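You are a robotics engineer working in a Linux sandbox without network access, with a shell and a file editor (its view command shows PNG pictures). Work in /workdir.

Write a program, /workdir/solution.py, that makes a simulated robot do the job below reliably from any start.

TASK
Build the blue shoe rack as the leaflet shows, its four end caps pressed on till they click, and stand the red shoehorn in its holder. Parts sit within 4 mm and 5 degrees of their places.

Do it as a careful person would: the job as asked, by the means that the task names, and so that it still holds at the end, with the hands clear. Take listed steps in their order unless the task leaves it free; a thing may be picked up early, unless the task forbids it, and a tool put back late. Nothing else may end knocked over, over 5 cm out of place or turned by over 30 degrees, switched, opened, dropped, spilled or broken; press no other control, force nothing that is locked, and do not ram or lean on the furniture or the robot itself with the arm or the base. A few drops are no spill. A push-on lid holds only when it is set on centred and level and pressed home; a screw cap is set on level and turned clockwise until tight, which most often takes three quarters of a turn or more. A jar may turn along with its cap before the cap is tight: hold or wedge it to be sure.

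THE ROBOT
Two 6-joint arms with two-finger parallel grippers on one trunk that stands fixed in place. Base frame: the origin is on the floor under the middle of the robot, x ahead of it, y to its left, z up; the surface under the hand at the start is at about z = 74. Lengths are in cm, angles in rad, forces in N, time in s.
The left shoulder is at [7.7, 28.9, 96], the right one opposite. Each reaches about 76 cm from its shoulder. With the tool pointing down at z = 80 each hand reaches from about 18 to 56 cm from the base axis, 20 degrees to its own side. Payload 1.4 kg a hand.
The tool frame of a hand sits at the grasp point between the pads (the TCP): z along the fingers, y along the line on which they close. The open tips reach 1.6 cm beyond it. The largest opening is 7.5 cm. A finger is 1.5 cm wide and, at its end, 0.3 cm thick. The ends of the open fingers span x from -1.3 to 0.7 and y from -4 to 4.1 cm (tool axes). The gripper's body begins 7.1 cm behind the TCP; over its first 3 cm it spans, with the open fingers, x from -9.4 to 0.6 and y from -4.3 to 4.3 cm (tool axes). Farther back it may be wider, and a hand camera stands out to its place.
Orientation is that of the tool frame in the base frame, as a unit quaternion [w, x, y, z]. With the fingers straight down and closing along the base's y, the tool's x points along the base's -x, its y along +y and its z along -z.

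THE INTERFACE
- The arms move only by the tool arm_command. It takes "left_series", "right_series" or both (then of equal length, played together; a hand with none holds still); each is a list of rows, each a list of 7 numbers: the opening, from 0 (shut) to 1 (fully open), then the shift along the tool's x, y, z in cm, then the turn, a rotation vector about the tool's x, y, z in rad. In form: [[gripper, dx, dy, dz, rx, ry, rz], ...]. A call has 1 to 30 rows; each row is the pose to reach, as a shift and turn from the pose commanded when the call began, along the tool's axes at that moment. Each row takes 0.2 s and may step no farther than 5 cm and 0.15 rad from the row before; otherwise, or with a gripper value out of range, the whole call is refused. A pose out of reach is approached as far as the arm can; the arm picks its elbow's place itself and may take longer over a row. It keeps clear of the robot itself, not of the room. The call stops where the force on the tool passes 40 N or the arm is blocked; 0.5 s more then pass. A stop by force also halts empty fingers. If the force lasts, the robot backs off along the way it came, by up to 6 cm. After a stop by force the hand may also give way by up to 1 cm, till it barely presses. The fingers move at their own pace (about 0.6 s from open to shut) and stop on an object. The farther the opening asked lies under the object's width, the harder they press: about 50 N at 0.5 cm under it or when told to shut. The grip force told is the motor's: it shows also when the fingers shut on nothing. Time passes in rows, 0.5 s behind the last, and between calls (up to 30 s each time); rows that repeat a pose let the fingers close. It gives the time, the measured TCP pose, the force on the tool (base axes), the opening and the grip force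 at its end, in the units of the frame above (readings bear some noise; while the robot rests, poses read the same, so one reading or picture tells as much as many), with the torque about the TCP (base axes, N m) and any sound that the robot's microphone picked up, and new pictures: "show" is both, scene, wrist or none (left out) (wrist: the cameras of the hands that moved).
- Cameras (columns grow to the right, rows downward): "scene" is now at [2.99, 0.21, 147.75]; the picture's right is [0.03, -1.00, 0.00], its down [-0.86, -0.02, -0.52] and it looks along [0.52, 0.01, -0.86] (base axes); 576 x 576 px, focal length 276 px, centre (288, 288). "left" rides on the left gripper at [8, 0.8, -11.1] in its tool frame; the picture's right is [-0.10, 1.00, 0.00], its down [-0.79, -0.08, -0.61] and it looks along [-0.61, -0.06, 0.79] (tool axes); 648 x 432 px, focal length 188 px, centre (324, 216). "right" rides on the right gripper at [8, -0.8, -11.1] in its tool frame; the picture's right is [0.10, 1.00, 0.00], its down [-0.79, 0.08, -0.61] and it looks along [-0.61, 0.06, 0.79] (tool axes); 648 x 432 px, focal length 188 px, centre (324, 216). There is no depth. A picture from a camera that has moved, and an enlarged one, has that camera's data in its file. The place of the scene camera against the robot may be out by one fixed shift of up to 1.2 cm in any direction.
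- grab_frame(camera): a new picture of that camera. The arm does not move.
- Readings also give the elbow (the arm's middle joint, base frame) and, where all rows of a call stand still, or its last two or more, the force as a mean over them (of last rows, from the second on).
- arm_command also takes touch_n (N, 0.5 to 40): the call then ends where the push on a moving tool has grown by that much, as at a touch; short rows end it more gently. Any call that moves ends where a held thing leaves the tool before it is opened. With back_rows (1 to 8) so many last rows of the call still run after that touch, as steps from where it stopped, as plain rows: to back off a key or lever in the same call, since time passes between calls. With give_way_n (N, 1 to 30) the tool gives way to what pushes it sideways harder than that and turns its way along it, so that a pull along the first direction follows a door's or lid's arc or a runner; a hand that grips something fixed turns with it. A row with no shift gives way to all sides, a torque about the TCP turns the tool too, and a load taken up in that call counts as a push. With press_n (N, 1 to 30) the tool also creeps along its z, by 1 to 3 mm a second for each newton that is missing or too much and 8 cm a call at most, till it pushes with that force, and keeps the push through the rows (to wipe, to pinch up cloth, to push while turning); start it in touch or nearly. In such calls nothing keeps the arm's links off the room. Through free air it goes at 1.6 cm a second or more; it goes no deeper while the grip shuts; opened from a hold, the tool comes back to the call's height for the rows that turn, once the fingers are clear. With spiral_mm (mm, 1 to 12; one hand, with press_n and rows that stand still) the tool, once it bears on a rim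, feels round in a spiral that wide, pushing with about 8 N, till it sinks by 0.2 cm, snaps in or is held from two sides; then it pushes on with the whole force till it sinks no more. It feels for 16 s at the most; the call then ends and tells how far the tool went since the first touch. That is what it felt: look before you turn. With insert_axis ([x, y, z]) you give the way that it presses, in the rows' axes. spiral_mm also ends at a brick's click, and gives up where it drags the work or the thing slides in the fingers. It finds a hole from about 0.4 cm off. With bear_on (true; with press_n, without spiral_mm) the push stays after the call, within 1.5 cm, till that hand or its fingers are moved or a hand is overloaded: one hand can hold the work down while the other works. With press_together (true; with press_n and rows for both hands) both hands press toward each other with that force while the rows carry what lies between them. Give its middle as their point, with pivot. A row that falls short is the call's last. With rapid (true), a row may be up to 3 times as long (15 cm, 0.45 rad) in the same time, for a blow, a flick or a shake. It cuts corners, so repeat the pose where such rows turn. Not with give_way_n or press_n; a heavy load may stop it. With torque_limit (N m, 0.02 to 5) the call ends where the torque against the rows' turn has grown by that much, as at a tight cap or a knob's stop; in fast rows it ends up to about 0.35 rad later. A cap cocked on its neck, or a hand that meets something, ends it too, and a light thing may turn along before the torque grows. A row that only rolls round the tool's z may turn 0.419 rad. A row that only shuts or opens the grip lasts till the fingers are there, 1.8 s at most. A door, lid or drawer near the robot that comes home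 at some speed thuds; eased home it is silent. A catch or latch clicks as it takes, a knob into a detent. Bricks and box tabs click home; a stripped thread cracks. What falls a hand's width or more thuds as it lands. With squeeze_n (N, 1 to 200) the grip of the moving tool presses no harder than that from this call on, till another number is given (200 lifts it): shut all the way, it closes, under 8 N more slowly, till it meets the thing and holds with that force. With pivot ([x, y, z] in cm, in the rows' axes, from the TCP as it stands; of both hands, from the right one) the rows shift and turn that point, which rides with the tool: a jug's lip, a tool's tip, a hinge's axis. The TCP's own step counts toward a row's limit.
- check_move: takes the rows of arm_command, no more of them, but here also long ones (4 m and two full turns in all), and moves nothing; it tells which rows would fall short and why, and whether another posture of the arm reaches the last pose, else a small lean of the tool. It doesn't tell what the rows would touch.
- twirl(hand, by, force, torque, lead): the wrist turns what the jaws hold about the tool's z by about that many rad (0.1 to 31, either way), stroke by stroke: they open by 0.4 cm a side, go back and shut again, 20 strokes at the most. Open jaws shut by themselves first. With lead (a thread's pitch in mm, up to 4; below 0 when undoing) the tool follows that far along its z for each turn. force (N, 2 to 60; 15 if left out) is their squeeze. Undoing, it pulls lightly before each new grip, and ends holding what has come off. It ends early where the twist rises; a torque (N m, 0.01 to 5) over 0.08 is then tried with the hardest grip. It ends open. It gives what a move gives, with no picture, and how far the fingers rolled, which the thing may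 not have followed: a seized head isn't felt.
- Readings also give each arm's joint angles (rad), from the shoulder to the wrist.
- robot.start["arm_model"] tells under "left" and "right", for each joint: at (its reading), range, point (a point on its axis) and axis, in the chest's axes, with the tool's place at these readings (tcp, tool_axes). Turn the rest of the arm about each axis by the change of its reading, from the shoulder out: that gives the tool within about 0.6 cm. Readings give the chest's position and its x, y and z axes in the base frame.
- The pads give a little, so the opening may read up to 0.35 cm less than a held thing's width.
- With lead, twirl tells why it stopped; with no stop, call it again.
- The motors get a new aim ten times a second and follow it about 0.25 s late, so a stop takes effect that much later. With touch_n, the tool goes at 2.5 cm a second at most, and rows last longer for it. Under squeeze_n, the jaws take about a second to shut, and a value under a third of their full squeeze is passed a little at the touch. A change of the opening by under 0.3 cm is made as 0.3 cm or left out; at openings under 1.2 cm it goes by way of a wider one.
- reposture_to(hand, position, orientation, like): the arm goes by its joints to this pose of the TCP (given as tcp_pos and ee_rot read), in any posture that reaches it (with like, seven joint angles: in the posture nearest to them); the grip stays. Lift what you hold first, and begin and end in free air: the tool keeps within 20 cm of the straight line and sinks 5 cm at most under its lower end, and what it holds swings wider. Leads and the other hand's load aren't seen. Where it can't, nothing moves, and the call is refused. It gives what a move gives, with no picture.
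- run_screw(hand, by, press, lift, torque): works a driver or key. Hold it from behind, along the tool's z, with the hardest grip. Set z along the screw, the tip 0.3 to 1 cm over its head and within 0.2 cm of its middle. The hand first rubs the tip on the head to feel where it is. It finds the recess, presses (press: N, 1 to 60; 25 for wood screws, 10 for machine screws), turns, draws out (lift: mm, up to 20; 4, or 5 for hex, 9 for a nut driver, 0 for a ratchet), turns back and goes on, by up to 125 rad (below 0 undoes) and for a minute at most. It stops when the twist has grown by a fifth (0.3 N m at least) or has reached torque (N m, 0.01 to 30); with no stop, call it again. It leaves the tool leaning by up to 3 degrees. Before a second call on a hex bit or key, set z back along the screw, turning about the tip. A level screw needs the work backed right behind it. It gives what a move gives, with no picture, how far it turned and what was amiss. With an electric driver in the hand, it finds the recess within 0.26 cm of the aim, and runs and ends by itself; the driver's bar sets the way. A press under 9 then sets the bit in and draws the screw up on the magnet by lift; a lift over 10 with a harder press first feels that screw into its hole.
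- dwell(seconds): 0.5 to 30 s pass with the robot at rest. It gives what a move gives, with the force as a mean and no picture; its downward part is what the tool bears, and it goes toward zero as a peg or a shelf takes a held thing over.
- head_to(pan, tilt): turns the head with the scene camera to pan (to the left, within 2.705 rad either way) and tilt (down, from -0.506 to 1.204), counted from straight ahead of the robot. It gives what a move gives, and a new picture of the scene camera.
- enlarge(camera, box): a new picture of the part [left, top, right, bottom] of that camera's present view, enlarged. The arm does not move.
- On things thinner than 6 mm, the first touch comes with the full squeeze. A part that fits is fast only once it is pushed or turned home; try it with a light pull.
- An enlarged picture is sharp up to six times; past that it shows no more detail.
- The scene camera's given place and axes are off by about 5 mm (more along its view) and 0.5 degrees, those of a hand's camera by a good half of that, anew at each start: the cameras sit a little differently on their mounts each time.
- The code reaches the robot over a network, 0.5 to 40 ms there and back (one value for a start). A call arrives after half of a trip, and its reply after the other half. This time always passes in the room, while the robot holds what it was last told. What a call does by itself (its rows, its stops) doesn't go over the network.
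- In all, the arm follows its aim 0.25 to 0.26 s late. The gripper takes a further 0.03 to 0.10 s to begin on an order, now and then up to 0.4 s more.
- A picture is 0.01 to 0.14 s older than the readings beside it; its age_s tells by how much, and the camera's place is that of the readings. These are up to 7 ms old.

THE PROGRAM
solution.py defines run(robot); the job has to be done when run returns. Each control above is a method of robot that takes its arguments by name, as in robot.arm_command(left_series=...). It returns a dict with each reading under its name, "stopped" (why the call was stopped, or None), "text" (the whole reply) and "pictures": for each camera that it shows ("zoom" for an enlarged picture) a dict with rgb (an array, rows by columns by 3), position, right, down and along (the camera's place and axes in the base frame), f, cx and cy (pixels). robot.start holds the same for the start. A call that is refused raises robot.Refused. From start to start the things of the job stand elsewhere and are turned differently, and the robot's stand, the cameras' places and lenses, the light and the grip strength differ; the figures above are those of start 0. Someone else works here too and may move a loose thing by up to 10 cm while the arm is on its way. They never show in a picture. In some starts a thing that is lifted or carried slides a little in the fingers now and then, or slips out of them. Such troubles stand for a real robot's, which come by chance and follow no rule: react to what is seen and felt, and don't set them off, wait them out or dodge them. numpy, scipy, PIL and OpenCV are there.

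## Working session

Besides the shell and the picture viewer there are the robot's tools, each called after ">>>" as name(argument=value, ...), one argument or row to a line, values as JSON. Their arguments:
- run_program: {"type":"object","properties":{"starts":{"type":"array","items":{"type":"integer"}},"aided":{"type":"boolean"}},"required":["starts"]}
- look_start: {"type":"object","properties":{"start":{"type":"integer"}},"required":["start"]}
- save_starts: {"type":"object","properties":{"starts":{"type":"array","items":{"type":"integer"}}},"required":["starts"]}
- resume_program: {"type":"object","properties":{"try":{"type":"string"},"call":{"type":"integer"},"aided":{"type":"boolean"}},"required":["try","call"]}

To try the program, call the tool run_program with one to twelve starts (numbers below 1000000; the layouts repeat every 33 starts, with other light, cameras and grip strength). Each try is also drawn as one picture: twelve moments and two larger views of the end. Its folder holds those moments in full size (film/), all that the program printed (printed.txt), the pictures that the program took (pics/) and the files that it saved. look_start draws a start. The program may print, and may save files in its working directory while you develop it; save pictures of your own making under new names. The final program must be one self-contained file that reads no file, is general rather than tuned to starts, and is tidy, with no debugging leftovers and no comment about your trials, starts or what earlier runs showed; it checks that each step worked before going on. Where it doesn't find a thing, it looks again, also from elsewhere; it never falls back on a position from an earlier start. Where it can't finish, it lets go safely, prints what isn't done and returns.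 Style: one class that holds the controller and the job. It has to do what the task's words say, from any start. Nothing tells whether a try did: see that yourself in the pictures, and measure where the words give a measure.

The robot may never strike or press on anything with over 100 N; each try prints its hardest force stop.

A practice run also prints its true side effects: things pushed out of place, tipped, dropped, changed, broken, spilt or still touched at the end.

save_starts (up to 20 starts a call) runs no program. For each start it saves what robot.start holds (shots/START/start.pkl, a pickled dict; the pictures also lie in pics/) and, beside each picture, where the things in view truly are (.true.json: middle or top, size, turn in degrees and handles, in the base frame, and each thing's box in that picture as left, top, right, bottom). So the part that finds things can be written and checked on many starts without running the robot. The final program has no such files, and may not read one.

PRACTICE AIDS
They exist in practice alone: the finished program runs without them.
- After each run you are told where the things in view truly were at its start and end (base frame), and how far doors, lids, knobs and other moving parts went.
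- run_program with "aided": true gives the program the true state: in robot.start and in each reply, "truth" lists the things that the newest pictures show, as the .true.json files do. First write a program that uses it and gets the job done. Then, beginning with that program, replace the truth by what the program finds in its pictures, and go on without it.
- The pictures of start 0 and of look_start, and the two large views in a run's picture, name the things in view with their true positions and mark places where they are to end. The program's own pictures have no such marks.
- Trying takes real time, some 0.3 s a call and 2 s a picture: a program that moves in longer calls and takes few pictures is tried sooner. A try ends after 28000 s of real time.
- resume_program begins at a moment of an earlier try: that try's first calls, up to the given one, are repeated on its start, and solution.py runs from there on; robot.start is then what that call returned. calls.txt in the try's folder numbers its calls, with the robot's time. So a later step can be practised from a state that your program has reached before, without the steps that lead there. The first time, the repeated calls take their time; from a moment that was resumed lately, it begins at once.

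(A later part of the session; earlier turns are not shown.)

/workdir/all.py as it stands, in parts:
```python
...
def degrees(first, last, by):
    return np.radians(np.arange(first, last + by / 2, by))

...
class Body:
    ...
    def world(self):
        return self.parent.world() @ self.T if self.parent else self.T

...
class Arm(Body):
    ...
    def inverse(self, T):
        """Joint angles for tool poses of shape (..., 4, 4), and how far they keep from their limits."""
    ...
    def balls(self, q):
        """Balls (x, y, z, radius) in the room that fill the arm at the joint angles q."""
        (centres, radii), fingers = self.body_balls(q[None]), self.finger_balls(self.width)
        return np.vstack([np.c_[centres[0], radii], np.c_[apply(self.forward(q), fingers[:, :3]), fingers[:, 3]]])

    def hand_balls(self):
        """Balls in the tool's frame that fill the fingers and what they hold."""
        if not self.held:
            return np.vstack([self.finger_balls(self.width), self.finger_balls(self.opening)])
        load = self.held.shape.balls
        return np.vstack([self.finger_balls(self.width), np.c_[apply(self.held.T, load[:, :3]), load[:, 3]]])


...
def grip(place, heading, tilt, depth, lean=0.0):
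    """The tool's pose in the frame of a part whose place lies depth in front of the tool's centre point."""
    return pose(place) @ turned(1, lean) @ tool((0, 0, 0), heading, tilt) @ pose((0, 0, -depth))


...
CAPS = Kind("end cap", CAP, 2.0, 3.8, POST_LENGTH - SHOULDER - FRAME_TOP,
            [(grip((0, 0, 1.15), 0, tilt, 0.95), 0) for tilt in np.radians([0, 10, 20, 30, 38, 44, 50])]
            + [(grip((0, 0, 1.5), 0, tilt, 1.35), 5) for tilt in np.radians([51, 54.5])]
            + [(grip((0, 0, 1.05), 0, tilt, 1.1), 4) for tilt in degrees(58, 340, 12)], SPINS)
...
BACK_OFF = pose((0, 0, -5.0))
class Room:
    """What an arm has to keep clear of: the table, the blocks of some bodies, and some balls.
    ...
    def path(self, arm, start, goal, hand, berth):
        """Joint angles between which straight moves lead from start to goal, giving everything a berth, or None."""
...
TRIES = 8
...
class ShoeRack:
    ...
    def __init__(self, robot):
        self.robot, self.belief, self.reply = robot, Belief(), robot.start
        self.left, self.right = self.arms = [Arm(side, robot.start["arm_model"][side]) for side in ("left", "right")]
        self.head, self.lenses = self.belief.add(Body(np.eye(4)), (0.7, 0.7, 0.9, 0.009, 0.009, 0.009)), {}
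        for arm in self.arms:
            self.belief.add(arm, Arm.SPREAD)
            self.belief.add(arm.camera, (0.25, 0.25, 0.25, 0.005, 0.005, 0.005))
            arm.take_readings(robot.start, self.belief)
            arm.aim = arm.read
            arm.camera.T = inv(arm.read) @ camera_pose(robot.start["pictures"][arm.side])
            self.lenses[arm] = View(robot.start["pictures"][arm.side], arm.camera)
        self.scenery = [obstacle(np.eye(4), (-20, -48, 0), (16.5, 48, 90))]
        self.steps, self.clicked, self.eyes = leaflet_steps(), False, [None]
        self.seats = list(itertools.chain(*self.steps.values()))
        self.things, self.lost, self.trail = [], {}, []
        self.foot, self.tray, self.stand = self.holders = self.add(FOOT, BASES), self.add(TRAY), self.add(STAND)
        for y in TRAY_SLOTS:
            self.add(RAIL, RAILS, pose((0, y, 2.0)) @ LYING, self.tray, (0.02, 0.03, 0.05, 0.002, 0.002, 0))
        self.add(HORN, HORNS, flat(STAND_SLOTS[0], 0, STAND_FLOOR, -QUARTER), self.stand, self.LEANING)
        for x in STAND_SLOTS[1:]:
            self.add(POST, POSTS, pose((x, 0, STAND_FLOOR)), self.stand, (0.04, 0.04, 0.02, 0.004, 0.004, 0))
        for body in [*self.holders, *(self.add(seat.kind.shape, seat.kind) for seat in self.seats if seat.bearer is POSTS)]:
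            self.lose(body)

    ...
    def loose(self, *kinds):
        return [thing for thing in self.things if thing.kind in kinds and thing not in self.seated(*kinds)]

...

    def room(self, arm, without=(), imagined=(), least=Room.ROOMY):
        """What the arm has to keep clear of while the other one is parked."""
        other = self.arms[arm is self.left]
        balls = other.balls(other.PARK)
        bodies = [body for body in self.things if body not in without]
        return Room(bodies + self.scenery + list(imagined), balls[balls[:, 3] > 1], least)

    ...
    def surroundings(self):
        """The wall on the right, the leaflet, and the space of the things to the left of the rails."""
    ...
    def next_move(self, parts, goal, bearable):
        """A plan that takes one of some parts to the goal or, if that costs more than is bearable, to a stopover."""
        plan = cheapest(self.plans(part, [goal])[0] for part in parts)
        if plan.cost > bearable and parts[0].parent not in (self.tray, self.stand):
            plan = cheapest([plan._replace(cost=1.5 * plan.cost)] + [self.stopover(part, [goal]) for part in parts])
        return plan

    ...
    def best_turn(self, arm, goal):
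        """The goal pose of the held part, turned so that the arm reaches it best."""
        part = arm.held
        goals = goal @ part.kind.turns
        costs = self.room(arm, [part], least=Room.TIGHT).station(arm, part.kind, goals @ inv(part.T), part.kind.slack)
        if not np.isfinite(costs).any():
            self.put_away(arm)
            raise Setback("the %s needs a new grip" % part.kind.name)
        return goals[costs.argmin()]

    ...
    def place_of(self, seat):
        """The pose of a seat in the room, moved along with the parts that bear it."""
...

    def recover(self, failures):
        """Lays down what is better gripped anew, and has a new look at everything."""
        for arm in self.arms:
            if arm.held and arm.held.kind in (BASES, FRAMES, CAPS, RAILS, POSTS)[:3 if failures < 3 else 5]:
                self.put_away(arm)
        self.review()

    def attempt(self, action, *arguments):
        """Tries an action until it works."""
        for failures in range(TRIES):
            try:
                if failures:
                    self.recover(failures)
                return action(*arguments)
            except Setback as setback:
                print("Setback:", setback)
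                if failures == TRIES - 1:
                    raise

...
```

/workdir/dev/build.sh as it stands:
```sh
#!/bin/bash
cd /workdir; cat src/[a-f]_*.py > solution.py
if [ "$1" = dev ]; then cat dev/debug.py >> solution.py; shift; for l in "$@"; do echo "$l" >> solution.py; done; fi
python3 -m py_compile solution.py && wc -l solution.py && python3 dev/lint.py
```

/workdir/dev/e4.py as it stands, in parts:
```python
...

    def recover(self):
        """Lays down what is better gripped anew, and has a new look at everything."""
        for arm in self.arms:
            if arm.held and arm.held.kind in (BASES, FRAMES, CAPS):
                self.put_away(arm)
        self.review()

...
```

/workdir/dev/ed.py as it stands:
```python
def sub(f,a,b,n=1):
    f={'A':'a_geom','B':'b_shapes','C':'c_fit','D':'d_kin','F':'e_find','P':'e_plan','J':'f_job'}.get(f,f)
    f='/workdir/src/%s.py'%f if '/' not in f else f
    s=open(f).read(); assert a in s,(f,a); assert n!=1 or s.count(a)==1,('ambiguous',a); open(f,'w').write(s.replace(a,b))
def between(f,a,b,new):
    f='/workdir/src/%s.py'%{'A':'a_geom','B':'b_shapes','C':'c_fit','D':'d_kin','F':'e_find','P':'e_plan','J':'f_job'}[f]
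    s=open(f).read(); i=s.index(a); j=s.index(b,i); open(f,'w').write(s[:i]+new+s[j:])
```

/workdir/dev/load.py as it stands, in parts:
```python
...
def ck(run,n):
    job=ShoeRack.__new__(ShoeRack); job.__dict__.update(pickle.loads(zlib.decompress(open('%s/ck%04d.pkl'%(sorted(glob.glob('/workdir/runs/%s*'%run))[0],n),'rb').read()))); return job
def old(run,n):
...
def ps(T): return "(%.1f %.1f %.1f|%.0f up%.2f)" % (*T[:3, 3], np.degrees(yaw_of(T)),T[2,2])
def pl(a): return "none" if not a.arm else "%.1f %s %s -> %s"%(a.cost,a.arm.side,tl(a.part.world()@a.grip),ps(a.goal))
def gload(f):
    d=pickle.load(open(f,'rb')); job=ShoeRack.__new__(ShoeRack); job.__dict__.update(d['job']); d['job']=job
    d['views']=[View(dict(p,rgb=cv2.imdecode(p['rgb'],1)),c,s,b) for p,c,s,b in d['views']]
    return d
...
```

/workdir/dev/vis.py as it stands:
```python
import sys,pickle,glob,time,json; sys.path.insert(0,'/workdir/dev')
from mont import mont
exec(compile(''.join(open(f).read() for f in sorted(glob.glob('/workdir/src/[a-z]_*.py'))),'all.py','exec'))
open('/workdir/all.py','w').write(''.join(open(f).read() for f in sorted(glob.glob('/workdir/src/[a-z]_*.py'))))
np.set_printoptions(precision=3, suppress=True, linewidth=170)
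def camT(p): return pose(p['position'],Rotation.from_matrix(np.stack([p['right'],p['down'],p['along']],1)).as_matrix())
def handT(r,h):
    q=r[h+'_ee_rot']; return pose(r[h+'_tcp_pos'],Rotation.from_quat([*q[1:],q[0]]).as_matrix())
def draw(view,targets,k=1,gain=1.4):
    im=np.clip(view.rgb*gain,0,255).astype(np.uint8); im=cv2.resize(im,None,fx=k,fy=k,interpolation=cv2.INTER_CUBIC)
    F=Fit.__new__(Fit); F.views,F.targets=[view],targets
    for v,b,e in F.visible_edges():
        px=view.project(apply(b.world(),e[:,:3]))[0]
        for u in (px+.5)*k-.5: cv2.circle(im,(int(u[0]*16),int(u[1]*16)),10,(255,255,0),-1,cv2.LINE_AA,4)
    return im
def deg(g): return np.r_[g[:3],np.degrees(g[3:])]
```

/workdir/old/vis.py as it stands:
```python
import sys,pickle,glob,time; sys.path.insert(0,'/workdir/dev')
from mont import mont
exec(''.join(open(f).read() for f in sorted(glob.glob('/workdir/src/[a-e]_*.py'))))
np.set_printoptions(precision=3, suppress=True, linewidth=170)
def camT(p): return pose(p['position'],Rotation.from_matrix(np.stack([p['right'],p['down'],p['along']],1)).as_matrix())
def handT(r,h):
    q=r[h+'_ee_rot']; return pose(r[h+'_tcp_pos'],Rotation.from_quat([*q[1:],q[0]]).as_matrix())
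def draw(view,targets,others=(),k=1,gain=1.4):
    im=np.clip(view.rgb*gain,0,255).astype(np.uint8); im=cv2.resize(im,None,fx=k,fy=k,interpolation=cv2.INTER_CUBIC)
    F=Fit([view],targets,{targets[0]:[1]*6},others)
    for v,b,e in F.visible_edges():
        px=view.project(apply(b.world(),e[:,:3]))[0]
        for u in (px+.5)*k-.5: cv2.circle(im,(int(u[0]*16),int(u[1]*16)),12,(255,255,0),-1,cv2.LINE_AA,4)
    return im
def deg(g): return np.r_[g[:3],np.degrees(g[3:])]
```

```bash
cd /workdir/dev && cat > e3.py <<'E'
from ed import *
sub('P','''[(grip((0, 0, 1.5), 0, tilt, 1.35), 5) for tilt in np.radians([51, 54.5])]''','''[(grip((0, 0, 1.5), heading, tilt, 1.35), 5) for tilt in np.radians([51, 54.5]) for heading in degrees(-5, 5, 5)]''')
sub('J','''    def room(self, arm, without=(), imagined=(), least=Room.ROOMY):
        """What the arm has to keep clear of while the other one is parked."""''','''    def room(self, arm, without=(), imagined=(), tight=False):
        """What the arm has to keep clear of while the other one is parked. A step that keeps failing gets less margin."""''')
sub('J','''        return Room(bodies + self.scenery + list(imagined), balls[balls[:, 3] > 1], least)''','''        least = Room.TIGHT if tight or self.failures > 2 else Room.ROOMY
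        return Room(bodies + self.scenery + list(imagined), balls[balls[:, 3] > 1], least)''')
sub('J','''least=Room.TIGHT).station''','''tight=True).station''')
sub('J','''        self.things, self.lost, self.trail = [], {}, []''','''        self.things, self.lost, self.trail, self.failures = [], {}, [], 0''')
sub('J','''    def recover(self, failures):''','''    def recover(self):''')
sub('J','''[:3 if failures < 3 else 5]''','''[:3 if self.failures < 3 else 5]''')
sub('J','''        for failures in range(TRIES):
            try:
                if failures:
                    self.recover(failures)''','''        for self.failures in range(TRIES):
            try:
                if self.failures:
                    self.recover()''')
sub('J','''                if failures == TRIES - 1:''','''                if self.failures == TRIES - 1:''')
E
python3 e3.py; sed -i 's/    job=ShoeRack.__new__(ShoeRack); job.__dict__.update(pickle.loads(zlib/    job=ShoeRack.__new__(ShoeRack); job.failures=0; job.__dict__.update(pickle.loads(zlib/; s/job=ShoeRack.__new__(ShoeRack); job.__dict__.update(d\[/job=ShoeRack.__new__(ShoeRack); job.failures=0; job.__dict__.update(d[/' load.py
cat > q7.py <<'E'
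from load import *
def last(run): return int(sorted(glob.glob('/workdir/runs/%s/ck*'%run))[-1][-8:-4])
for run in ('023_start46','023_start3'):
    d=gload('/workdir/runs/%s/g004.pkl'%run); j0=d['job']; j0.view=lambda: d['views'][0]; S=j0.surroundings()
    job=ck(run,last(run)); job.scenery[2]=S[1]
    for job.failures in (0,3):
      for cap in job.loose(CAPS):
        seat=[s for s in job.steps['end caps'] if not s.part][0]
        t=time.time(); p=job.next_move([cap],job.place_of(seat),9); print(run,job.failures,ps(cap.world()),pl(p),'%.1fs'%(time.time()-t))
        if p.arm:
            p.arm.opening=3.8; r=job.room(p.arm).path(p.arm,p.arm.PARK,p.arm.inverse(cap.world()@p.grip@BACK_OFF)[0],p.arm.hand_balls(),1.4); print(r and len(r))
E
python3 q7.py
```

```text
023_start46 0 (69.2 0.6 74.0|-180 up1.00) 14.5 right (68.1 0.5 76.3|h5 t54 l-0) -> (41.0 -42.0 74.0|0 up1.00) 1.8s
3
023_start46 3 (69.2 0.6 74.0|-180 up1.00) 11.9 right (68.1 0.5 76.3|h5 t54 l-0) -> (41.0 -42.0 74.0|0 up1.00) 2.0s
3
023_start3 0 (74.5 -28.9 74.0|180 up1.00) 14.7 right (73.6 -29.5 76.3|h30 t55 l0) -> (33.0 -28.0 74.0|0 up1.00) 1.9s
2
023_start3 3 (74.5 -28.9 74.0|180 up1.00) 11.5 right (73.6 -29.4 76.3|h25 t51 l0) -> (43.0 -40.0 74.0|0 up1.00) 2.2s
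2
```

```bash
cd /workdir && dev/build.sh dev && ls runs | sed 's/.*start//' | sort -n | uniq -c | awk '{printf "%s(%s) ",$2,$1}'; df -h /workdir | tail -1; nproc
```

```text
2107 solution.py
unused: [] long lines: []
0(4) 1(7) 2(4) 3(8) 4(8) 5(2) 6(3) 7(3) 8(10) 9(3) 10(3) 11(2) 12(3) 13(2) 14(1) 15(3) 16(3) 17(3) 18(1) 19(3) 34(1) 46(1) /dev/vda        252G   13G   70G  15% /
2
```

>>> run_program(
  starts=[3,10,46,15,7,33,38,47,49,50,51,79],
  aided=true,
)

```text
start 3: the program ran to its end; ended at 1541 s after 976 calls; force stops 0; side effects: none; picture: runs/024_start3/film.png
truly, at the start (base frame, cm): blue rack foot middle [37.3, -3.9, 75.8], turned -84.0 degrees; steel rail middle [50.1, 42.8, 76.0], turned -1.0 degrees; steel rail middle [50.1, 39.7, 76.0], turned -1.0 degrees; steel rail middle [50.0, 36.6, 76.0], turned -1.0 degrees; steel rail middle [50.0, 33.5, 76.0], turned -1.0 degrees; steel rail middle [49.9, 30.4, 76.0], turned -1.0 degrees; steel rail middle [49.9, 27.3, 76.0], turned -1.0 degrees; steel rail middle [49.9, 24.2, 76.0], turned -1.0 degrees; steel rail middle [49.8, 21.1, 76.0], turned -1.0 degrees; grey rack post middle [49.2, -29.9, 84.1], turned -101.0 degrees; grey rack post middle [53.8, -30.8, 84.1], turned -101.0 degrees; grey rack post middle [58.5, -31.7, 84.1], turned -101.0 degrees; grey rack post middle [63.1, -32.6, 84.1], turned -101.0 degrees; blue side frame middle [52.7, -23.1, 75.3], turned -89.0 degrees; blue side frame middle [58.5, -2.6, 75.3], turned -5.0 degrees; red shoehorn middle [44.5, -29.5, 82.1], turned -101.0 degrees
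truly, at the end (base frame, cm): blue rack foot middle [38.1, -3.2, 75.8], turned -58.0 degrees; steel rail middle [32.6, -5.6, 91.7], turned -58.0 degrees; steel rail middle [39.4, -1.3, 91.7], turned -58.0 degrees; steel rail middle [42.8, 0.8, 91.7], turned -58.0 degrees; steel rail middle [32.5, -5.4, 77.0], turned -58.0 degrees; steel rail middle [36.0, -3.5, 76.9], turned -58.0 degrees; steel rail middle [39.4, -1.4, 76.9], turned -58.0 degrees; steel rail middle [42.8, 0.7, 76.9], turned -58.0 degrees; steel rail middle [36.0, -3.5, 91.7], turned -58.0 degrees; grey rack post middle [38.8, 14.3, 84.3], turned -43.0 degrees; grey rack post middle [53.1, -8.7, 84.3], turned -102.0 degrees; grey rack post middle [22.2, 4.0, 84.3], turned -104.0 degrees; grey rack post middle [36.4, -19.0, 84.3], turned -147.0 degrees; blue side frame middle [30.5, 9.1, 91.1], turned -58.0 degrees; blue side frame middle [44.8, -13.9, 91.1], turned 122.0 degrees; red shoehorn middle [42.7, -18.2, 82.3], turned -58.0 degrees

start 10: the program ran to its end; ended at 1698 s after 1067 calls; force stops 0; side effects: none; picture: runs/024_start10/film.png
truly, at the start (base frame, cm): blue rack foot middle [52.1, 2.7, 75.8], turned -176.0 degrees; steel rail middle [50.8, 44.0, 76.0], turned -25.0 degrees; steel rail middle [49.5, 41.2, 76.0], turned -25.0 degrees; steel rail middle [48.1, 38.4, 76.0], turned -25.0 degrees; steel rail middle [46.8, 35.6, 76.0], turned -25.0 degrees; steel rail middle [45.5, 32.8, 76.0], turned -25.0 degrees; steel rail middle [44.2, 30.0, 76.0], turned -25.0 degrees; steel rail middle [42.9, 27.2, 76.0], turned -25.0 degrees; steel rail middle [41.5, 24.4, 76.0], turned -25.0 degrees; grey rack post middle [42.4, -30.2, 84.1], turned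 -87.0 degrees; grey rack post middle [47.1, -29.9, 84.1], turned -87.0 degrees; grey rack post middle [51.8, -29.7, 84.1], turned -87.0 degrees; grey rack post middle [56.5, -29.5, 84.1], turned -87.0 degrees; blue side frame middle [52.9, -12.5, 75.3], turned 96.0 degrees; blue side frame middle [64.9, -20.7, 75.3], turned 88.0 degrees; red shoehorn middle [37.7, -30.9, 82.1], turned -87.0 degrees
truly, at the end (base frame, cm): blue rack foot middle [40.5, -6.3, 75.8], turned -51.0 degrees; steel rail middle [38.5, -6.9, 91.7], turned -51.0 degrees; steel rail middle [41.4, -4.3, 91.7], turned -51.0 degrees; steel rail middle [44.6, -1.9, 91.7], turned -51.0 degrees; steel rail middle [38.3, -6.7, 77.0], turned -51.0 degrees; steel rail middle [44.6, -1.9, 76.9], turned -51.0 degrees; steel rail middle [35.2, -9.3, 76.9], turned -51.0 degrees; steel rail middle [41.4, -4.2, 76.9], turned -51.0 degrees; steel rail middle [35.2, -9.2, 91.7], turned -51.0 degrees; grey rack post middle [56.0, -9.9, 84.3], turned -82.0 degrees; grey rack post middle [39.0, 11.1, 84.3], turned -64.0 degrees; grey rack post middle [40.8, -22.2, 84.3], turned -141.0 degrees; grey rack post middle [23.8, -1.2, 84.3], turned -134.0 degrees; blue side frame middle [31.4, 5.0, 91.1], turned -51.0 degrees; blue side frame middle [48.5, -16.1, 91.1], turned 129.0 degrees; red shoehorn middle [46.9, -20.6, 82.3], turned -51.0 degrees
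Setback: the foot slipped out of the fingers
Setback: the foot slipped out of the fingers

start 46: the program ran to its end; ended at 1700 s after 1046 calls; force stops 0; side effects: none; picture: runs/024_start46/film.png
truly, at the start (base frame, cm): blue rack foot middle [49.7, 1.0, 75.8], turned -96.0 degrees; steel rail middle [49.6, 44.2, 76.0], turned 0.0 degrees; steel rail middle [49.6, 41.1, 76.0], turned 0.0 degrees; steel rail middle [49.6, 38.0, 76.0], turned 0.0 degrees; steel rail middle [49.6, 34.9, 76.0], turned 0.0 degrees; steel rail middle [49.6, 31.8, 76.0], turned 0.0 degrees; steel rail middle [49.5, 28.7, 76.0], turned 0.0 degrees; steel rail middle [49.5, 25.6, 76.0], turned 0.0 degrees; steel rail middle [49.5, 22.5, 76.0], turned 0.0 degrees; grey rack post middle [43.5, -30.6, 84.1], turned -93.0 degrees; grey rack post middle [48.2, -30.9, 84.1], turned -93.0 degrees; grey rack post middle [52.9, -31.2, 84.1], turned -93.0 degrees; grey rack post middle [57.6, -31.4, 84.1], turned -93.0 degrees; blue side frame middle [54.2, -18.7, 75.3], turned -92.0 degrees; blue side frame middle [51.3, -23.3, 75.3], turned 91.0 degrees; red shoehorn middle [38.8, -30.9, 82.1], turned -93.0 degrees
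truly, at the end (base frame, cm): blue rack foot middle [39.0, -3.3, 75.8], turned -57.0 degrees; steel rail middle [33.5, -5.8, 91.7], turned -57.0 degrees; steel rail middle [40.3, -1.5, 91.7], turned -57.0 degrees; steel rail middle [33.4, -5.7, 77.0], turned -57.0 degrees; steel rail middle [36.9, -3.7, 76.9], turned -57.0 degrees; steel rail middle [40.2, -1.5, 76.9], turned -57.0 degrees; steel rail middle [43.6, 0.7, 76.9], turned -57.0 degrees; steel rail middle [43.6, 0.8, 91.7], turned -57.0 degrees; steel rail middle [36.8, -3.6, 91.7], turned -57.0 degrees; grey rack post middle [39.3, 14.2, 84.3], turned -43.0 degrees; grey rack post middle [54.1, -8.5, 84.3], turned -115.0 degrees; grey rack post middle [22.9, 3.5, 84.3], turned -102.0 degrees; grey rack post middle [37.7, -19.2, 84.3], turned -156.0 degrees; blue side frame middle [31.1, 8.8, 91.1], turned -57.0 degrees; blue side frame middle [45.9, -13.8, 91.1], turned 123.0 degrees; red shoehorn middle [43.9, -18.2, 82.3], turned -57.0 degrees
Setback: the foot is not where it was

start 15: the program ran to its end; ended at 1665 s after 1027 calls; force stops 0; side effects: none; picture: runs/024_start15/film.png
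truly, at the start (base frame, cm): blue rack foot middle [52.1, 12.9, 75.8], turned -86.0 degrees; steel rail middle [51.9, 55.7, 76.0], turned -3.0 degrees; steel rail middle [51.7, 52.6, 76.0], turned -3.0 degrees; steel rail middle [51.5, 49.5, 76.0], turned -3.0 degrees; steel rail middle [51.3, 46.4, 76.0], turned -3.0 degrees; steel rail middle [51.1, 43.3, 76.0], turned -3.0 degrees; steel rail middle [51.0, 40.3, 76.0], turned -3.0 degrees; steel rail middle [50.8, 37.2, 76.0], turned -3.0 degrees; steel rail middle [50.6, 34.1, 76.0], turned -3.0 degrees; grey rack post middle [51.2, -22.7, 84.1], turned -87.0 degrees; grey rack post middle [55.9, -22.5, 84.1], turned -87.0 degrees; grey rack post middle [60.6, -22.2, 84.1], turned -87.0 degrees; grey rack post middle [65.3, -21.9, 84.1], turned -87.0 degrees; blue side frame middle [29.8, 0.7, 75.3], turned -19.0 degrees; blue side frame middle [54.3, -11.5, 75.3], turned -115.0 degrees; red shoehorn middle [46.6, -23.5, 82.1], turned -87.0 degrees
truly, at the end (base frame, cm): blue rack foot middle [38.6, -2.3, 75.8], turned -45.0 degrees; steel rail middle [36.5, -3.0, 91.7], turned -45.0 degrees; steel rail middle [33.5, -5.8, 91.7], turned -45.0 degrees; steel rail middle [42.3, 2.5, 91.7], turned -45.0 degrees; steel rail middle [36.5, -3.0, 76.9], turned -45.0 degrees; steel rail middle [39.3, -0.2, 76.9], turned -46.0 degrees; steel rail middle [33.7, -5.9, 76.9], turned -46.0 degrees; steel rail middle [42.2, 2.6, 76.9], turned -45.0 degrees; steel rail middle [39.3, -0.3, 91.7], turned -45.0 degrees; grey rack post middle [54.4, -4.3, 84.3], turned -57.0 degrees; grey rack post middle [35.3, 14.9, 84.3], turned -48.0 degrees; grey rack post middle [40.4, -18.1, 84.3], turned -132.0 degrees; grey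 rack post middle [21.4, 1.1, 84.3], turned 11.0 degrees; blue side frame middle [47.4, -11.3, 91.1], turned 135.0 degrees; blue side frame middle [28.4, 8.0, 91.1], turned -45.0 degrees; red shoehorn middle [46.4, -15.9, 82.3], turned -45.0 degrees
Setback: the side frame is not where it was

start 7: the program ran to its end; ended at 1778 s after 1073 calls; force stops 0; side effects: none; picture: runs/024_start7/film.png
truly, at the start (base frame, cm): blue rack foot middle [43.8, 2.2, 75.8], turned -25.0 degrees; steel rail middle [53.0, 46.6, 76.0], turned 3.0 degrees; steel rail middle [53.1, 43.5, 76.0], turned 3.0 degrees; steel rail middle [53.3, 40.4, 76.0], turned 3.0 degrees; steel rail middle [53.5, 37.3, 76.0], turned 3.0 degrees; steel rail middle [53.6, 34.2, 76.0], turned 3.0 degrees; steel rail middle [53.8, 31.1, 76.0], turned 3.0 degrees; steel rail middle [53.9, 28.0, 76.0], turned 3.0 degrees; steel rail middle [54.1, 24.9, 76.0], turned 3.0 degrees; grey rack post middle [43.1, -31.1, 84.1], turned -93.0 degrees; grey rack post middle [47.8, -31.3, 84.1], turned -93.0 degrees; grey rack post middle [52.5, -31.5, 84.1], turned -93.0 degrees; grey rack post middle [57.2, -31.7, 84.1], turned -93.0 degrees; blue side frame middle [65.5, -29.5, 75.3], turned 166.0 degrees; blue side frame middle [35.5, -24.7, 75.3], turned 87.0 degrees; red shoehorn middle [38.4, -31.3, 82.1], turned -93.0 degrees
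truly, at the end (base frame, cm): blue rack foot middle [39.5, -4.3, 75.8], turned -51.0 degrees; steel rail middle [34.1, -7.2, 91.7], turned -51.0 degrees; steel rail middle [40.5, -2.3, 91.7], turned -51.0 degrees; steel rail middle [34.2, -7.4, 76.9], turned -51.0 degrees; steel rail middle [37.3, -4.8, 76.9], turned -51.0 degrees; steel rail middle [43.4, 0.3, 91.7], turned -51.0 degrees; steel rail middle [43.6, 0.1, 76.9], turned -51.0 degrees; steel rail middle [40.4, -2.3, 76.9], turned -51.0 degrees; steel rail middle [37.3, -4.8, 91.7], turned -51.0 degrees; grey rack post middle [55.0, -7.9, 84.3], turned -96.0 degrees; grey rack post middle [38.0, 13.1, 84.3], turned -63.0 degrees; grey rack post middle [39.7, -20.2, 84.3], turned -130.0 degrees; grey rack post middle [22.7, 0.8, 84.3], turned -148.0 degrees; blue side frame middle [30.4, 7.0, 91.1], turned -51.0 degrees; blue side frame middle [47.3, -14.0, 91.1], turned 129.0 degrees; red shoehorn middle [45.9, -18.6, 82.3], turned -51.0 degrees

start 33: the program ran to its end; ended at 1653 s after 1018 calls; force stops 0; side effects: none; picture: runs/024_start33/film.png
truly, at the start (base frame, cm): blue rack foot middle [46.1, 0.9, 75.8], turned -179.0 degrees; steel rail middle [42.1, 42.0, 76.0], turned -7.0 degrees; steel rail middle [41.7, 38.9, 76.0], turned -7.0 degrees; steel rail middle [41.3, 35.8, 76.0], turned -7.0 degrees; steel rail middle [40.9, 32.7, 76.0], turned -7.0 degrees; steel rail middle [40.5, 29.7, 76.0], turned -7.0 degrees; steel rail middle [40.1, 26.6, 76.0], turned -7.0 degrees; steel rail middle [39.7, 23.5, 76.0], turned -7.0 degrees; steel rail middle [39.3, 20.5, 76.0], turned -7.0 degrees; grey rack post middle [48.5, -30.3, 84.1], turned -93.0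 degrees; grey rack post middle [53.2, -30.6, 84.1], turned -93.0 degrees; grey rack post middle [57.8, -30.9, 84.1], turned -93.0 degrees; grey rack post middle [62.5, -31.1, 84.1], turned -93.0 degrees; blue side frame middle [50.1, -15.8, 75.3], turned -92.0 degrees; blue side frame middle [65.4, -23.2, 75.3], turned -98.0 degrees; red shoehorn middle [43.7, -30.6, 82.1], turned -93.0 degrees
truly, at the end (base frame, cm): blue rack foot middle [39.8, -6.9, 75.8], turned -54.0 degrees; steel rail middle [37.6, -7.3, 91.7], turned -54.0 degrees; steel rail middle [40.9, -5.0, 91.7], turned -54.0 degrees; steel rail middle [44.2, -2.6, 91.7], turned -54.0 degrees; steel rail middle [44.2, -2.7, 76.9], turned -54.0 degrees; steel rail middle [40.9, -5.0, 76.9], turned -54.0 degrees; steel rail middle [37.6, -7.2, 77.0], turned -54.0 degrees; steel rail middle [34.5, -9.8, 76.9], turned -54.0 degrees; steel rail middle [34.4, -9.7, 91.7], turned -54.0 degrees; grey rack post middle [39.3, 10.6, 84.3], turned -67.0 degrees; grey rack post middle [55.1, -11.3, 84.3], turned -99.0 degrees; grey rack post middle [23.4, -0.9, 84.3], turned -98.0 degrees; grey rack post middle [39.2, -22.8, 84.3], turned -135.0 degrees; blue side frame middle [47.2, -17.1, 91.1], turned 126.0 degrees; blue side frame middle [31.4, 4.8, 91.1], turned -54.0 degrees; red shoehorn middle [45.5, -21.5, 82.3], turned -54.0 degrees
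Setback: the rail slipped out of the fingers
Setback: the rail slipped out of the fingers

start 38: the program ran to its end; ended at 1133 s after 712 calls; force stops 0; side effects: rack cap is still touched; picture: runs/024_start38/film.png
truly, at the start (base frame, cm): blue rack foot middle [45.3, 4.0, 75.8], turned -164.0 degrees; steel rail middle [44.5, 46.5, 76.0], turned 16.0 degrees; steel rail middle [45.3, 43.5, 76.0], turned 16.0 degrees; steel rail middle [46.2, 40.6, 76.0], turned 16.0 degrees; steel rail middle [47.0, 37.6, 76.0], turned 16.0 degrees; steel rail middle [47.9, 34.6, 76.0], turned 16.0 degrees; steel rail middle [48.7, 31.6, 76.0], turned 16.0 degrees; steel rail middle [49.6, 28.6, 76.0], turned 16.0 degrees; steel rail middle [50.4, 25.7, 76.0], turned 16.0 degrees; grey rack post middle [47.3, -33.5, 84.1], turned -91.0 degrees; grey rack post middle [52.0, -33.6, 84.1], turned -91.0 degrees; grey rack post middle [56.7, -33.7, 84.1], turned -91.0 degrees; grey rack post middle [61.4, -33.8, 84.1], turned -91.0 degrees; blue side frame middle [41.4, -15.5, 75.3], turned 93.0 degrees; blue side frame middle [48.2, -20.1, 75.3], turned 92.0 degrees; red shoehorn middle [42.6, -33.9, 82.1], turned -91.0 degrees
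truly, at the end (base frame, cm): blue rack foot middle [39.0, -5.6, 75.8], turned -55.0 degrees; steel rail middle [44.5, 46.6, 76.0], turned 16.0 degrees; steel rail middle [45.3, 43.6, 76.0], turned 16.0 degrees; steel rail middle [36.9, -6.0, 76.9], turned -55.0 degrees; steel rail middle [33.7, -8.4, 77.0], turned -55.0 degrees; steel rail middle [43.4, -1.3, 76.9], turned -55.0 degrees; steel rail middle [40.1, -3.6, 76.9], turned -55.0 degrees; steel rail middle [49.6, 28.7, 76.0], turned 16.0 degrees; steel rail middle [50.4, 25.7, 76.0], turned 16.0 degrees; grey rack post middle [38.6, 11.9, 84.3], turned -56.0 degrees; grey rack post middle [54.3, -10.2, 84.3], turned -99.0 degrees; grey rack post middle [22.7, 0.5, 84.3], turned -98.0 degrees; grey rack post middle [38.3, -21.5, 84.3], turned -149.0 degrees; blue side frame middle [46.3, -15.9, 91.1], turned 125.0 degrees; blue side frame middle [30.7, 6.2, 91.1], turned -55.0 degrees; red shoehorn middle [42.7, -33.9, 82.1], turned -91.0 degrees
Setback: there is no free way for the right arm
Setback: there is no free way for the right arm
Setback: there is no free way for the right arm
Setback: there is no free way for the right arm
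Setback: there is no free way for the right arm
Setback: there is no free way for the right arm
Setback: there is no free way for the right arm
Setback: there is no free way for the right arm
Stopped because there is no free way for the right arm. Not done: end caps, upper rails, shoehorn.

start 47: the program ran to its end; ended at 1532 s after 985 calls; force stops 0; side effects: none; picture: runs/024_start47/film.png
truly, at the start (base frame, cm): blue rack foot middle [54.4, 2.6, 75.8], turned -92.0 degrees; steel rail middle [48.2, 44.2, 76.0], turned 1.0 degrees; steel rail middle [48.3, 41.1, 76.0], turned 1.0 degrees; steel rail middle [48.3, 38.0, 76.0], turned 1.0 degrees; steel rail middle [48.3, 34.9, 76.0], turned 1.0 degrees; steel rail middle [48.4, 31.8, 76.0], turned 1.0 degrees; steel rail middle [48.4, 28.7, 76.0], turned 1.0 degrees; steel rail middle [48.4, 25.6, 76.0], turned 1.0 degrees; steel rail middle [48.5, 22.5, 76.0], turned 1.0 degrees; grey rack post middle [48.4, -34.5, 84.1], turned -85.0 degrees; grey rack post middle [53.1, -34.1, 84.1], turned -85.0 degrees; grey rack post middle [57.8, -33.8, 84.1], turned -85.0 degrees; grey rack post middle [62.5, -33.4, 84.1], turned -85.0 degrees; blue side frame middle [52.7, -18.3, 75.3], turned -89.0 degrees; blue side frame middle [35.5, -25.3, 75.3], turned -99.0 degrees; red shoehorn middle [43.8, -35.4, 82.1], turned -85.0 degrees
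truly, at the end (base frame, cm): blue rack foot middle [39.8, -4.7, 75.8], turned -50.0 degrees; steel rail middle [37.7, -5.2, 91.7], turned -50.0 degrees; steel rail middle [40.8, -2.7, 91.7], turned -50.0 degrees; steel rail middle [37.7, -5.3, 76.9], turned -50.0 degrees; steel rail middle [43.7, -0.1, 91.7], turned -50.0 degrees; steel rail middle [34.7, -7.9, 77.0], turned -50.0 degrees; steel rail middle [43.8, -0.1, 76.9], turned -50.0 degrees; steel rail middle [40.7, -2.6, 76.9], turned -50.0 degrees; steel rail middle [34.6, -7.9, 91.7], turned -50.0 degrees; grey rack post middle [55.4, -8.0, 84.3], turned -82.0 degrees; grey rack post middle [37.9, 12.7, 84.3], turned -50.0 degrees; grey rack post middle [40.4, -20.6, 84.3], turned -140.0 degrees; grey rack post middle [23.0, 0.0, 84.3], turned -17.0 degrees; blue side frame middle [48.0, -14.3, 91.1], turned 130.0 degrees; blue side frame middle [30.5, 6.3, 91.1], turned -50.0 degrees; red shoehorn middle [46.5, -18.9, 82.3], turned -50.0 degrees

start 49: the program ran to its end; ended at 1528 s after 972 calls; force stops 0; side effects: none; picture: runs/024_start49/film.png
truly, at the start (base frame, cm): blue rack foot middle [36.8, 3.8, 75.8], turned 85.0 degrees; steel rail middle [50.4, 48.3, 76.0], turned 3.0 degrees; steel rail middle [50.6, 45.2, 76.0], turned 3.0 degrees; steel rail middle [50.7, 42.1, 76.0], turned 3.0 degrees; steel rail middle [50.8, 39.0, 76.0], turned 3.0 degrees; steel rail middle [51.0, 35.9, 76.0], turned 3.0 degrees; steel rail middle [51.1, 32.8, 76.0], turned 3.0 degrees; steel rail middle [51.2, 29.7, 76.0], turned 3.0 degrees; steel rail middle [51.4, 26.7, 76.0], turned 3.0 degrees; grey rack post middle [55.0, -32.4, 84.1], turned -79.0 degrees; grey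 rack post middle [59.6, -31.5, 84.1], turned -79.0 degrees; grey rack post middle [64.2, -30.7, 84.1], turned -79.0 degrees; grey rack post middle [68.8, -29.8, 84.1], turned -79.0 degrees; blue side frame middle [51.9, -17.2, 75.3], turned -87.0 degrees; blue side frame middle [48.6, -24.1, 75.3], turned 102.0 degrees; red shoehorn middle [50.5, -33.8, 82.1], turned -79.0 degrees
truly, at the end (base frame, cm): blue rack foot middle [41.0, -4.4, 75.8], turned -51.0 degrees; steel rail middle [35.7, -7.4, 91.7], turned -51.0 degrees; steel rail middle [45.0, 0.1, 76.9], turned -51.0 degrees; steel rail middle [41.9, -2.3, 77.0], turned -51.0 degrees; steel rail middle [45.2, 0.0, 91.7], turned -51.0 degrees; steel rail middle [42.0, -2.5, 91.7], turned -51.0 degrees; steel rail middle [38.9, -4.9, 76.9], turned -51.0 degrees; steel rail middle [35.6, -7.4, 76.9], turned -51.0 degrees; steel rail middle [38.9, -5.0, 91.7], turned -51.0 degrees; grey rack post middle [56.5, -8.0, 84.3], turned -64.0 degrees; grey rack post middle [39.5, 13.0, 84.3], turned -39.0 degrees; grey rack post middle [41.3, -20.3, 84.3], turned -127.0 degrees; grey rack post middle [24.3, 0.6, 84.3], turned 27.0 degrees; blue side frame middle [48.9, -14.2, 91.1], turned 129.0 degrees; blue side frame middle [31.9, 6.8, 91.1], turned -51.0 degrees; red shoehorn middle [47.5, -18.7, 82.3], turned -51.0 degrees

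start 50: the program ran to its end; ended at 1578 s after 991 calls; force stops 0; side effects: none; picture: runs/024_start50/film.png
truly, at the start (base frame, cm): blue rack foot middle [47.7, 2.0, 75.8], turned -178.0 degrees; steel rail middle [40.9, 42.8, 76.0], turned 6.0 degrees; steel rail middle [41.2, 39.7, 76.0], turned 6.0 degrees; steel rail middle [41.5, 36.6, 76.0], turned 6.0 degrees; steel rail middle [41.9, 33.5, 76.0], turned 6.0 degrees; steel rail middle [42.2, 30.4, 76.0], turned 6.0 degrees; steel rail middle [42.5, 27.4, 76.0], turned 6.0 degrees; steel rail middle [42.8, 24.3, 76.0], turned 6.0 degrees; steel rail middle [43.1, 21.2, 76.0], turned 6.0 degrees; grey rack post middle [48.3, -32.7, 84.1], turned -82.0 degrees; grey rack post middle [53.0, -32.1, 84.1], turned -82.0 degrees; grey rack post middle [57.6, -31.5, 84.1], turned -82.0 degrees; grey rack post middle [62.3, -30.8, 84.1], turned -82.0 degrees; blue side frame middle [24.0, -27.7, 75.3], turned 17.0 degrees; blue side frame middle [43.0, -20.9, 75.3], turned 124.0 degrees; red shoehorn middle [43.7, -33.8, 82.1], turned -82.0 degrees
truly, at the end (base frame, cm): blue rack foot middle [40.6, -6.8, 75.8], turned -50.0 degrees; steel rail middle [35.2, -9.9, 91.7], turned -50.0 degrees; steel rail middle [44.5, -2.3, 76.9], turned -50.0 degrees; steel rail middle [38.4, -7.3, 77.0], turned -50.0 degrees; steel rail middle [44.7, -2.4, 91.7], turned -50.0 degrees; steel rail middle [41.5, -4.8, 91.7], turned -50.0 degrees; steel rail middle [41.5, -4.8, 76.9], turned -50.0 degrees; steel rail middle [35.3, -9.8, 76.9], turned -50.0 degrees; steel rail middle [38.4, -7.4, 91.7], turned -50.0 degrees; grey rack post middle [56.1, -10.1, 84.3], turned -82.0 degrees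; grey rack post middle [38.7, 10.5, 84.3], turned -81.0 degrees; grey rack post middle [41.1, -22.7, 84.3], turned -140.0 degrees; grey rack post middle [23.7, -2.1, 84.3], turned -38.0 degrees; blue side frame middle [31.2, 4.2, 91.1], turned -50.0 degrees; blue side frame middle [48.6, -16.5, 91.1], turned 130.0 degrees; red shoehorn middle [47.3, -21.0, 82.3], turned -50.0 degrees

start 51: the program ran to its end; ended at 1581 s after 974 calls; force stops 0; side effects: none; picture: runs/024_start51/film.png
truly, at the start (base frame, cm): blue rack foot middle [43.9, 9.2, 75.8], turned -1.0 degrees; steel rail middle [46.0, 49.4, 76.0], turned 5.0 degrees; steel rail middle [46.3, 46.3, 76.0], turned 5.0 degrees; steel rail middle [46.6, 43.2, 76.0], turned 5.0 degrees; steel rail middle [46.8, 40.1, 76.0], turned 5.0 degrees; steel rail middle [47.1, 37.1, 76.0], turned 5.0 degrees; steel rail middle [47.4, 34.0, 76.0], turned 5.0 degrees; steel rail middle [47.6, 30.9, 76.0], turned 5.0 degrees; steel rail middle [47.9, 27.8, 76.0], turned 5.0 degrees; grey rack post middle [44.0, -28.2, 84.1], turned -99.0 degrees; grey rack post middle [48.6, -28.9, 84.1], turned -99.0 degrees; grey rack post middle [53.3, -29.7, 84.1], turned -99.0 degrees; grey rack post middle [57.9, -30.4, 84.1], turned -99.0 degrees; blue side frame middle [34.4, -11.0, 75.3], turned 83.0 degrees; blue side frame middle [43.4, -21.3, 75.3], turned 92.0 degrees; red shoehorn middle [39.3, -27.9, 82.1], turned -99.0 degrees
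truly, at the end (base frame, cm): blue rack foot middle [39.7, -1.0, 75.8], turned -53.0 degrees; steel rail middle [34.4, -3.9, 91.7], turned -53.0 degrees; steel rail middle [44.0, 3.3, 77.0], turned -53.0 degrees; steel rail middle [43.9, 3.3, 91.7], turned -53.0 degrees; steel rail middle [34.4, -3.9, 76.9], turned -54.0 degrees; steel rail middle [37.5, -1.4, 77.0], turned -53.0 degrees; steel rail middle [40.7, 1.0, 76.9], turned -54.0 degrees; steel rail middle [40.8, 0.9, 91.7], turned -53.0 degrees; steel rail middle [37.6, -1.5, 91.7], turned -53.0 degrees; grey rack post middle [38.9, 16.4, 84.3], turned -54.0 degrees; grey rack post middle [55.1, -5.3, 84.3], turned -65.0 degrees; grey rack post middle [23.2, 4.7, 84.3], turned -97.0 degrees; grey rack post middle [39.3, -16.9, 84.3], turned -145.0 degrees; blue side frame middle [31.1, 10.6, 91.1], turned -53.0 degrees; blue side frame middle [47.2, -11.1, 91.1], turned 127.0 degrees; red shoehorn middle [45.5, -15.6, 82.3], turned -53.0 degrees

start 79: the program ran to its end; ended at 1233 s after 799 calls; force stops 0; side effects: none; picture: runs/024_start79/film.png
truly, at the start (base frame, cm): blue rack foot middle [49.7, 1.1, 75.8], turned -96.0 degrees; steel rail middle [49.6, 44.2, 76.0], turned 0.0 degrees; steel rail middle [49.6, 41.1, 76.0], turned 0.0 degrees; steel rail middle [49.6, 38.0, 76.0], turned 0.0 degrees; steel rail middle [49.6, 34.9, 76.0], turned 0.0 degrees; steel rail middle [49.5, 31.8, 76.0], turned 0.0 degrees; steel rail middle [49.5, 28.7, 76.0], turned 0.0 degrees; steel rail middle [49.5, 25.6, 76.0], turned 0.0 degrees; steel rail middle [49.5, 22.5, 76.0], turned 0.0 degrees; grey rack post middle [43.5, -30.6, 84.1], turned -93.0 degrees; grey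 rack post middle [48.2, -30.9, 84.1], turned -93.0 degrees; grey rack post middle [52.9, -31.2, 84.1], turned -93.0 degrees; grey rack post middle [57.6, -31.4, 84.1], turned -93.0 degrees; blue side frame middle [54.2, -18.7, 75.3], turned -92.0 degrees; blue side frame middle [51.3, -23.3, 75.3], turned 91.0 degrees; red shoehorn middle [38.8, -30.8, 82.1], turned -93.0 degrees
truly, at the end (base frame, cm): blue rack foot middle [39.2, -3.8, 75.8], turned -58.0 degrees; steel rail middle [49.6, 44.2, 76.0], turned 0.0 degrees; steel rail middle [49.6, 41.1, 76.0], turned 0.0 degrees; steel rail middle [49.6, 38.0, 76.0], turned 0.0 degrees; steel rail middle [33.6, -6.2, 76.9], turned -58.0 degrees; steel rail middle [37.0, -4.1, 76.9], turned -58.0 degrees; steel rail middle [40.4, -2.0, 76.9], turned -58.0 degrees; steel rail middle [43.9, 0.1, 76.9], turned -58.0 degrees; steel rail middle [49.5, 22.5, 76.0], turned 0.0 degrees; grey rack post middle [39.8, 13.6, 84.3], turned -45.0 degrees; grey rack post middle [54.1, -9.3, 84.3], turned -116.0 degrees; grey rack post middle [23.2, 3.3, 84.3], turned -104.0 degrees; grey rack post middle [37.5, -19.6, 84.3], turned -150.0 degrees; blue side frame middle [31.5, 8.5, 91.1], turned -58.0 degrees; blue side frame middle [45.8, -14.5, 91.1], turned 122.0 degrees; red shoehorn middle [38.8, -30.9, 82.1], turned -93.0 degrees
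Setback: there is no free way for the right arm
Setback: the right arm was stopped on its way
Setback: no end cap is within reach
Setback: no end cap is within reach
Setback: no end cap is within reach
Setback: no end cap is within reach
Setback: no end cap is within reach
Setback: no end cap is within reach
Setback: no end cap is within reach
Setback: no end cap is within reach
Stopped because no end cap is within reach. Not done: end caps, upper rails, shoehorn.
```

```bash
cd /workdir; cat dev/s.sh; dev/s.sh 024_start38 'no free way' 30 12 1 | cut -c1-230
```

```text
#!/bin/bash
# s.sh RUN_startS PATTERN BEFORE AFTER [max matches]
grep -v -E "checkpoint|^ *[0-9]+ +miss " /workdir/runs/$1/log.txt | grep -m ${5:-1} -E -B $3 -A $4 "$2" | sed -E 's/ +/ /g' | cut -c1-175
1025 next_move (22.3 0.5 92.4|-54) => Plan(3.5 right CAP@(38.5 -44.0 76.1|h15 t0 l0) ->(22.3 0.5 92.4|-54))
1025 pick Plan(3.5 right CAP@(38.5 -44.0 76.1|h15 t0 l0) ->(22.3 0.5 92.4|-54)) c651
1025 path right 2.2 3 to (38.5 -44.0 81.1|h15 t0 l0) gaps [2.5 0.55]
1037 obs#131 OK CAP 0.86/171 moved 0.13 
1042 settle x2 [-0.04 -0.03 0.05]
1044 obs#132 OK CAP 0.88/171 moved 0.11 
1047 settle x1 [ 0.02 0.02 -0.04]
1049 fingers 0 -> 1.88 F [-5. 2.4 2.9]
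1051 insert right end cap(-13.5 -9.8 18.4|0) c661
1051 path right 2.2 3 to (22.3 0.4 97.9|h-54 t0 l-0) gaps [0.43 2. ]
1071 obs#133 OK FOOT 0.86/2023 CAP 0.91/481 POST 0.96/249 moved 0.26 0.14 
1079 settle x3 [-0. -0.06 -0.14]
1079 obs#134 OK FOOT 0.87/1997 CAP 0.89/480 POST 0.99/229 moved 0.07 0.01 
1084 LOWER end cap from [-0.02 -0.03 0.13] got 1.28 of 1.5 trail [0.02 0.01 0.22] F [3.3 4.8 2.2] -> [-0.7 -0.1 2.5]
1084 obs#135 OK FOOT 0.87/2063 CAP 0.93/478 POST 0.99/233 moved 0.11 0.01 
1086 cmd 3 {} at [22.29 0.86 94.77] lag [ 0.12 -0.24 -0.28] F [1.9 1.9 6.7] w 1.88 None | 
1087 cmd 3 {} at [22.47 0.85 94.64] lag [ 0.06 -0.47 -0.56] F [ 0.2 0.4 10.1] w 1.88 None | 
1089 cmd 3 {} at [22.25 0.8 94.52] lag [ 0.27 -0.72 -0.86] F [ 1.6 1. 16.8] w 1.88 None | heard: snap
1090 cmd 4 {} at [22.33 0.65 94.7 ] lag [ 0.08 -0.03 0.01] F [-3.1 -4.2 -2.3] w 1.88 None | 
1090 press right => None
1090 let_go right FOOT(38.3 -4.7 74.0|-54) c687
1092 fingers 3.0 -> 2.98 F [ 0.2 -1.2 -0.4]
1094 obs#136 OK FOOT 0.88/2121 CAP 0.87/643 POST 0.99/247 moved 0.17 0.21 
1094 fit_part end cap(13.5 -9.8 18.4|0) c693
1094 next_move (38.1 -21.2 92.4|-54) => Plan(4.2 right CAP@(40.3 -25.6 76.1|h-15 t0 l0) ->(38.1 -21.2 92.4|-54))
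1094 pick Plan(4.2 right CAP@(40.3 -25.6 76.1|h-15 t0 l0) ->(38.1 -21.2 92.4|-54)) c693
1094 path right 2.2 None to (40.3 -25.6 81.1|h-15 t0 l0) gaps [2.5 0.13]
1094 path right 1.4 None to (40.3 -25.6 81.1|h-15 t0 l0) gaps [2.5 0.13]
1094 path right 0.8 None to (40.3 -25.6 81.1|h-15 t0 l0) gaps [2.5 0.13]
1094 path right 0.4 None to (40.3 -25.6 81.1|h-15 t0 l0) gaps [2.5 0.13]
1094 !! Setback there is no free way for the right arm
1094 !! Setback there is no free way for the right arm
1094 review c693
1094 path right 2.2 2 to (27.2 -30.1 111.9|h26 t43 l-14) gaps [2.5 2.5]
1110 obs#137 OK FOOT 0.90/1139 moved 0.03 
1110 obs#138 OK TRAY 0.90/919 moved 0.01 
1110 obs#139 OK STAND 0.99/294 moved 0.00 
1110 obs#140 OK CAP 0.95/172 moved 0.00 
1110 inspect c700
1110 INSPECT 3 FO 0.88 RA 0.96 RA 0.97 RA 0.77 RA 0.68 PO 0.98 PO 0.97 PO 0.95 PO 0.96 FR 0.95 FR 0.94
1110 fit_part end cap(13.5 -9.8 18.4|0) c703
1110 next_move (38.1 -21.2 92.4|-54) => Plan(4.1 right CAP@(40.3 -25.6 76.1|h-15 t0 l0) ->(38.1 -21.2 92.4|-54))
1110 pick Plan(4.1 right CAP@(40.3 -25.6 76.1|h-15 t0 l0) ->(38.1 -21.2 92.4|-54)) c703
```

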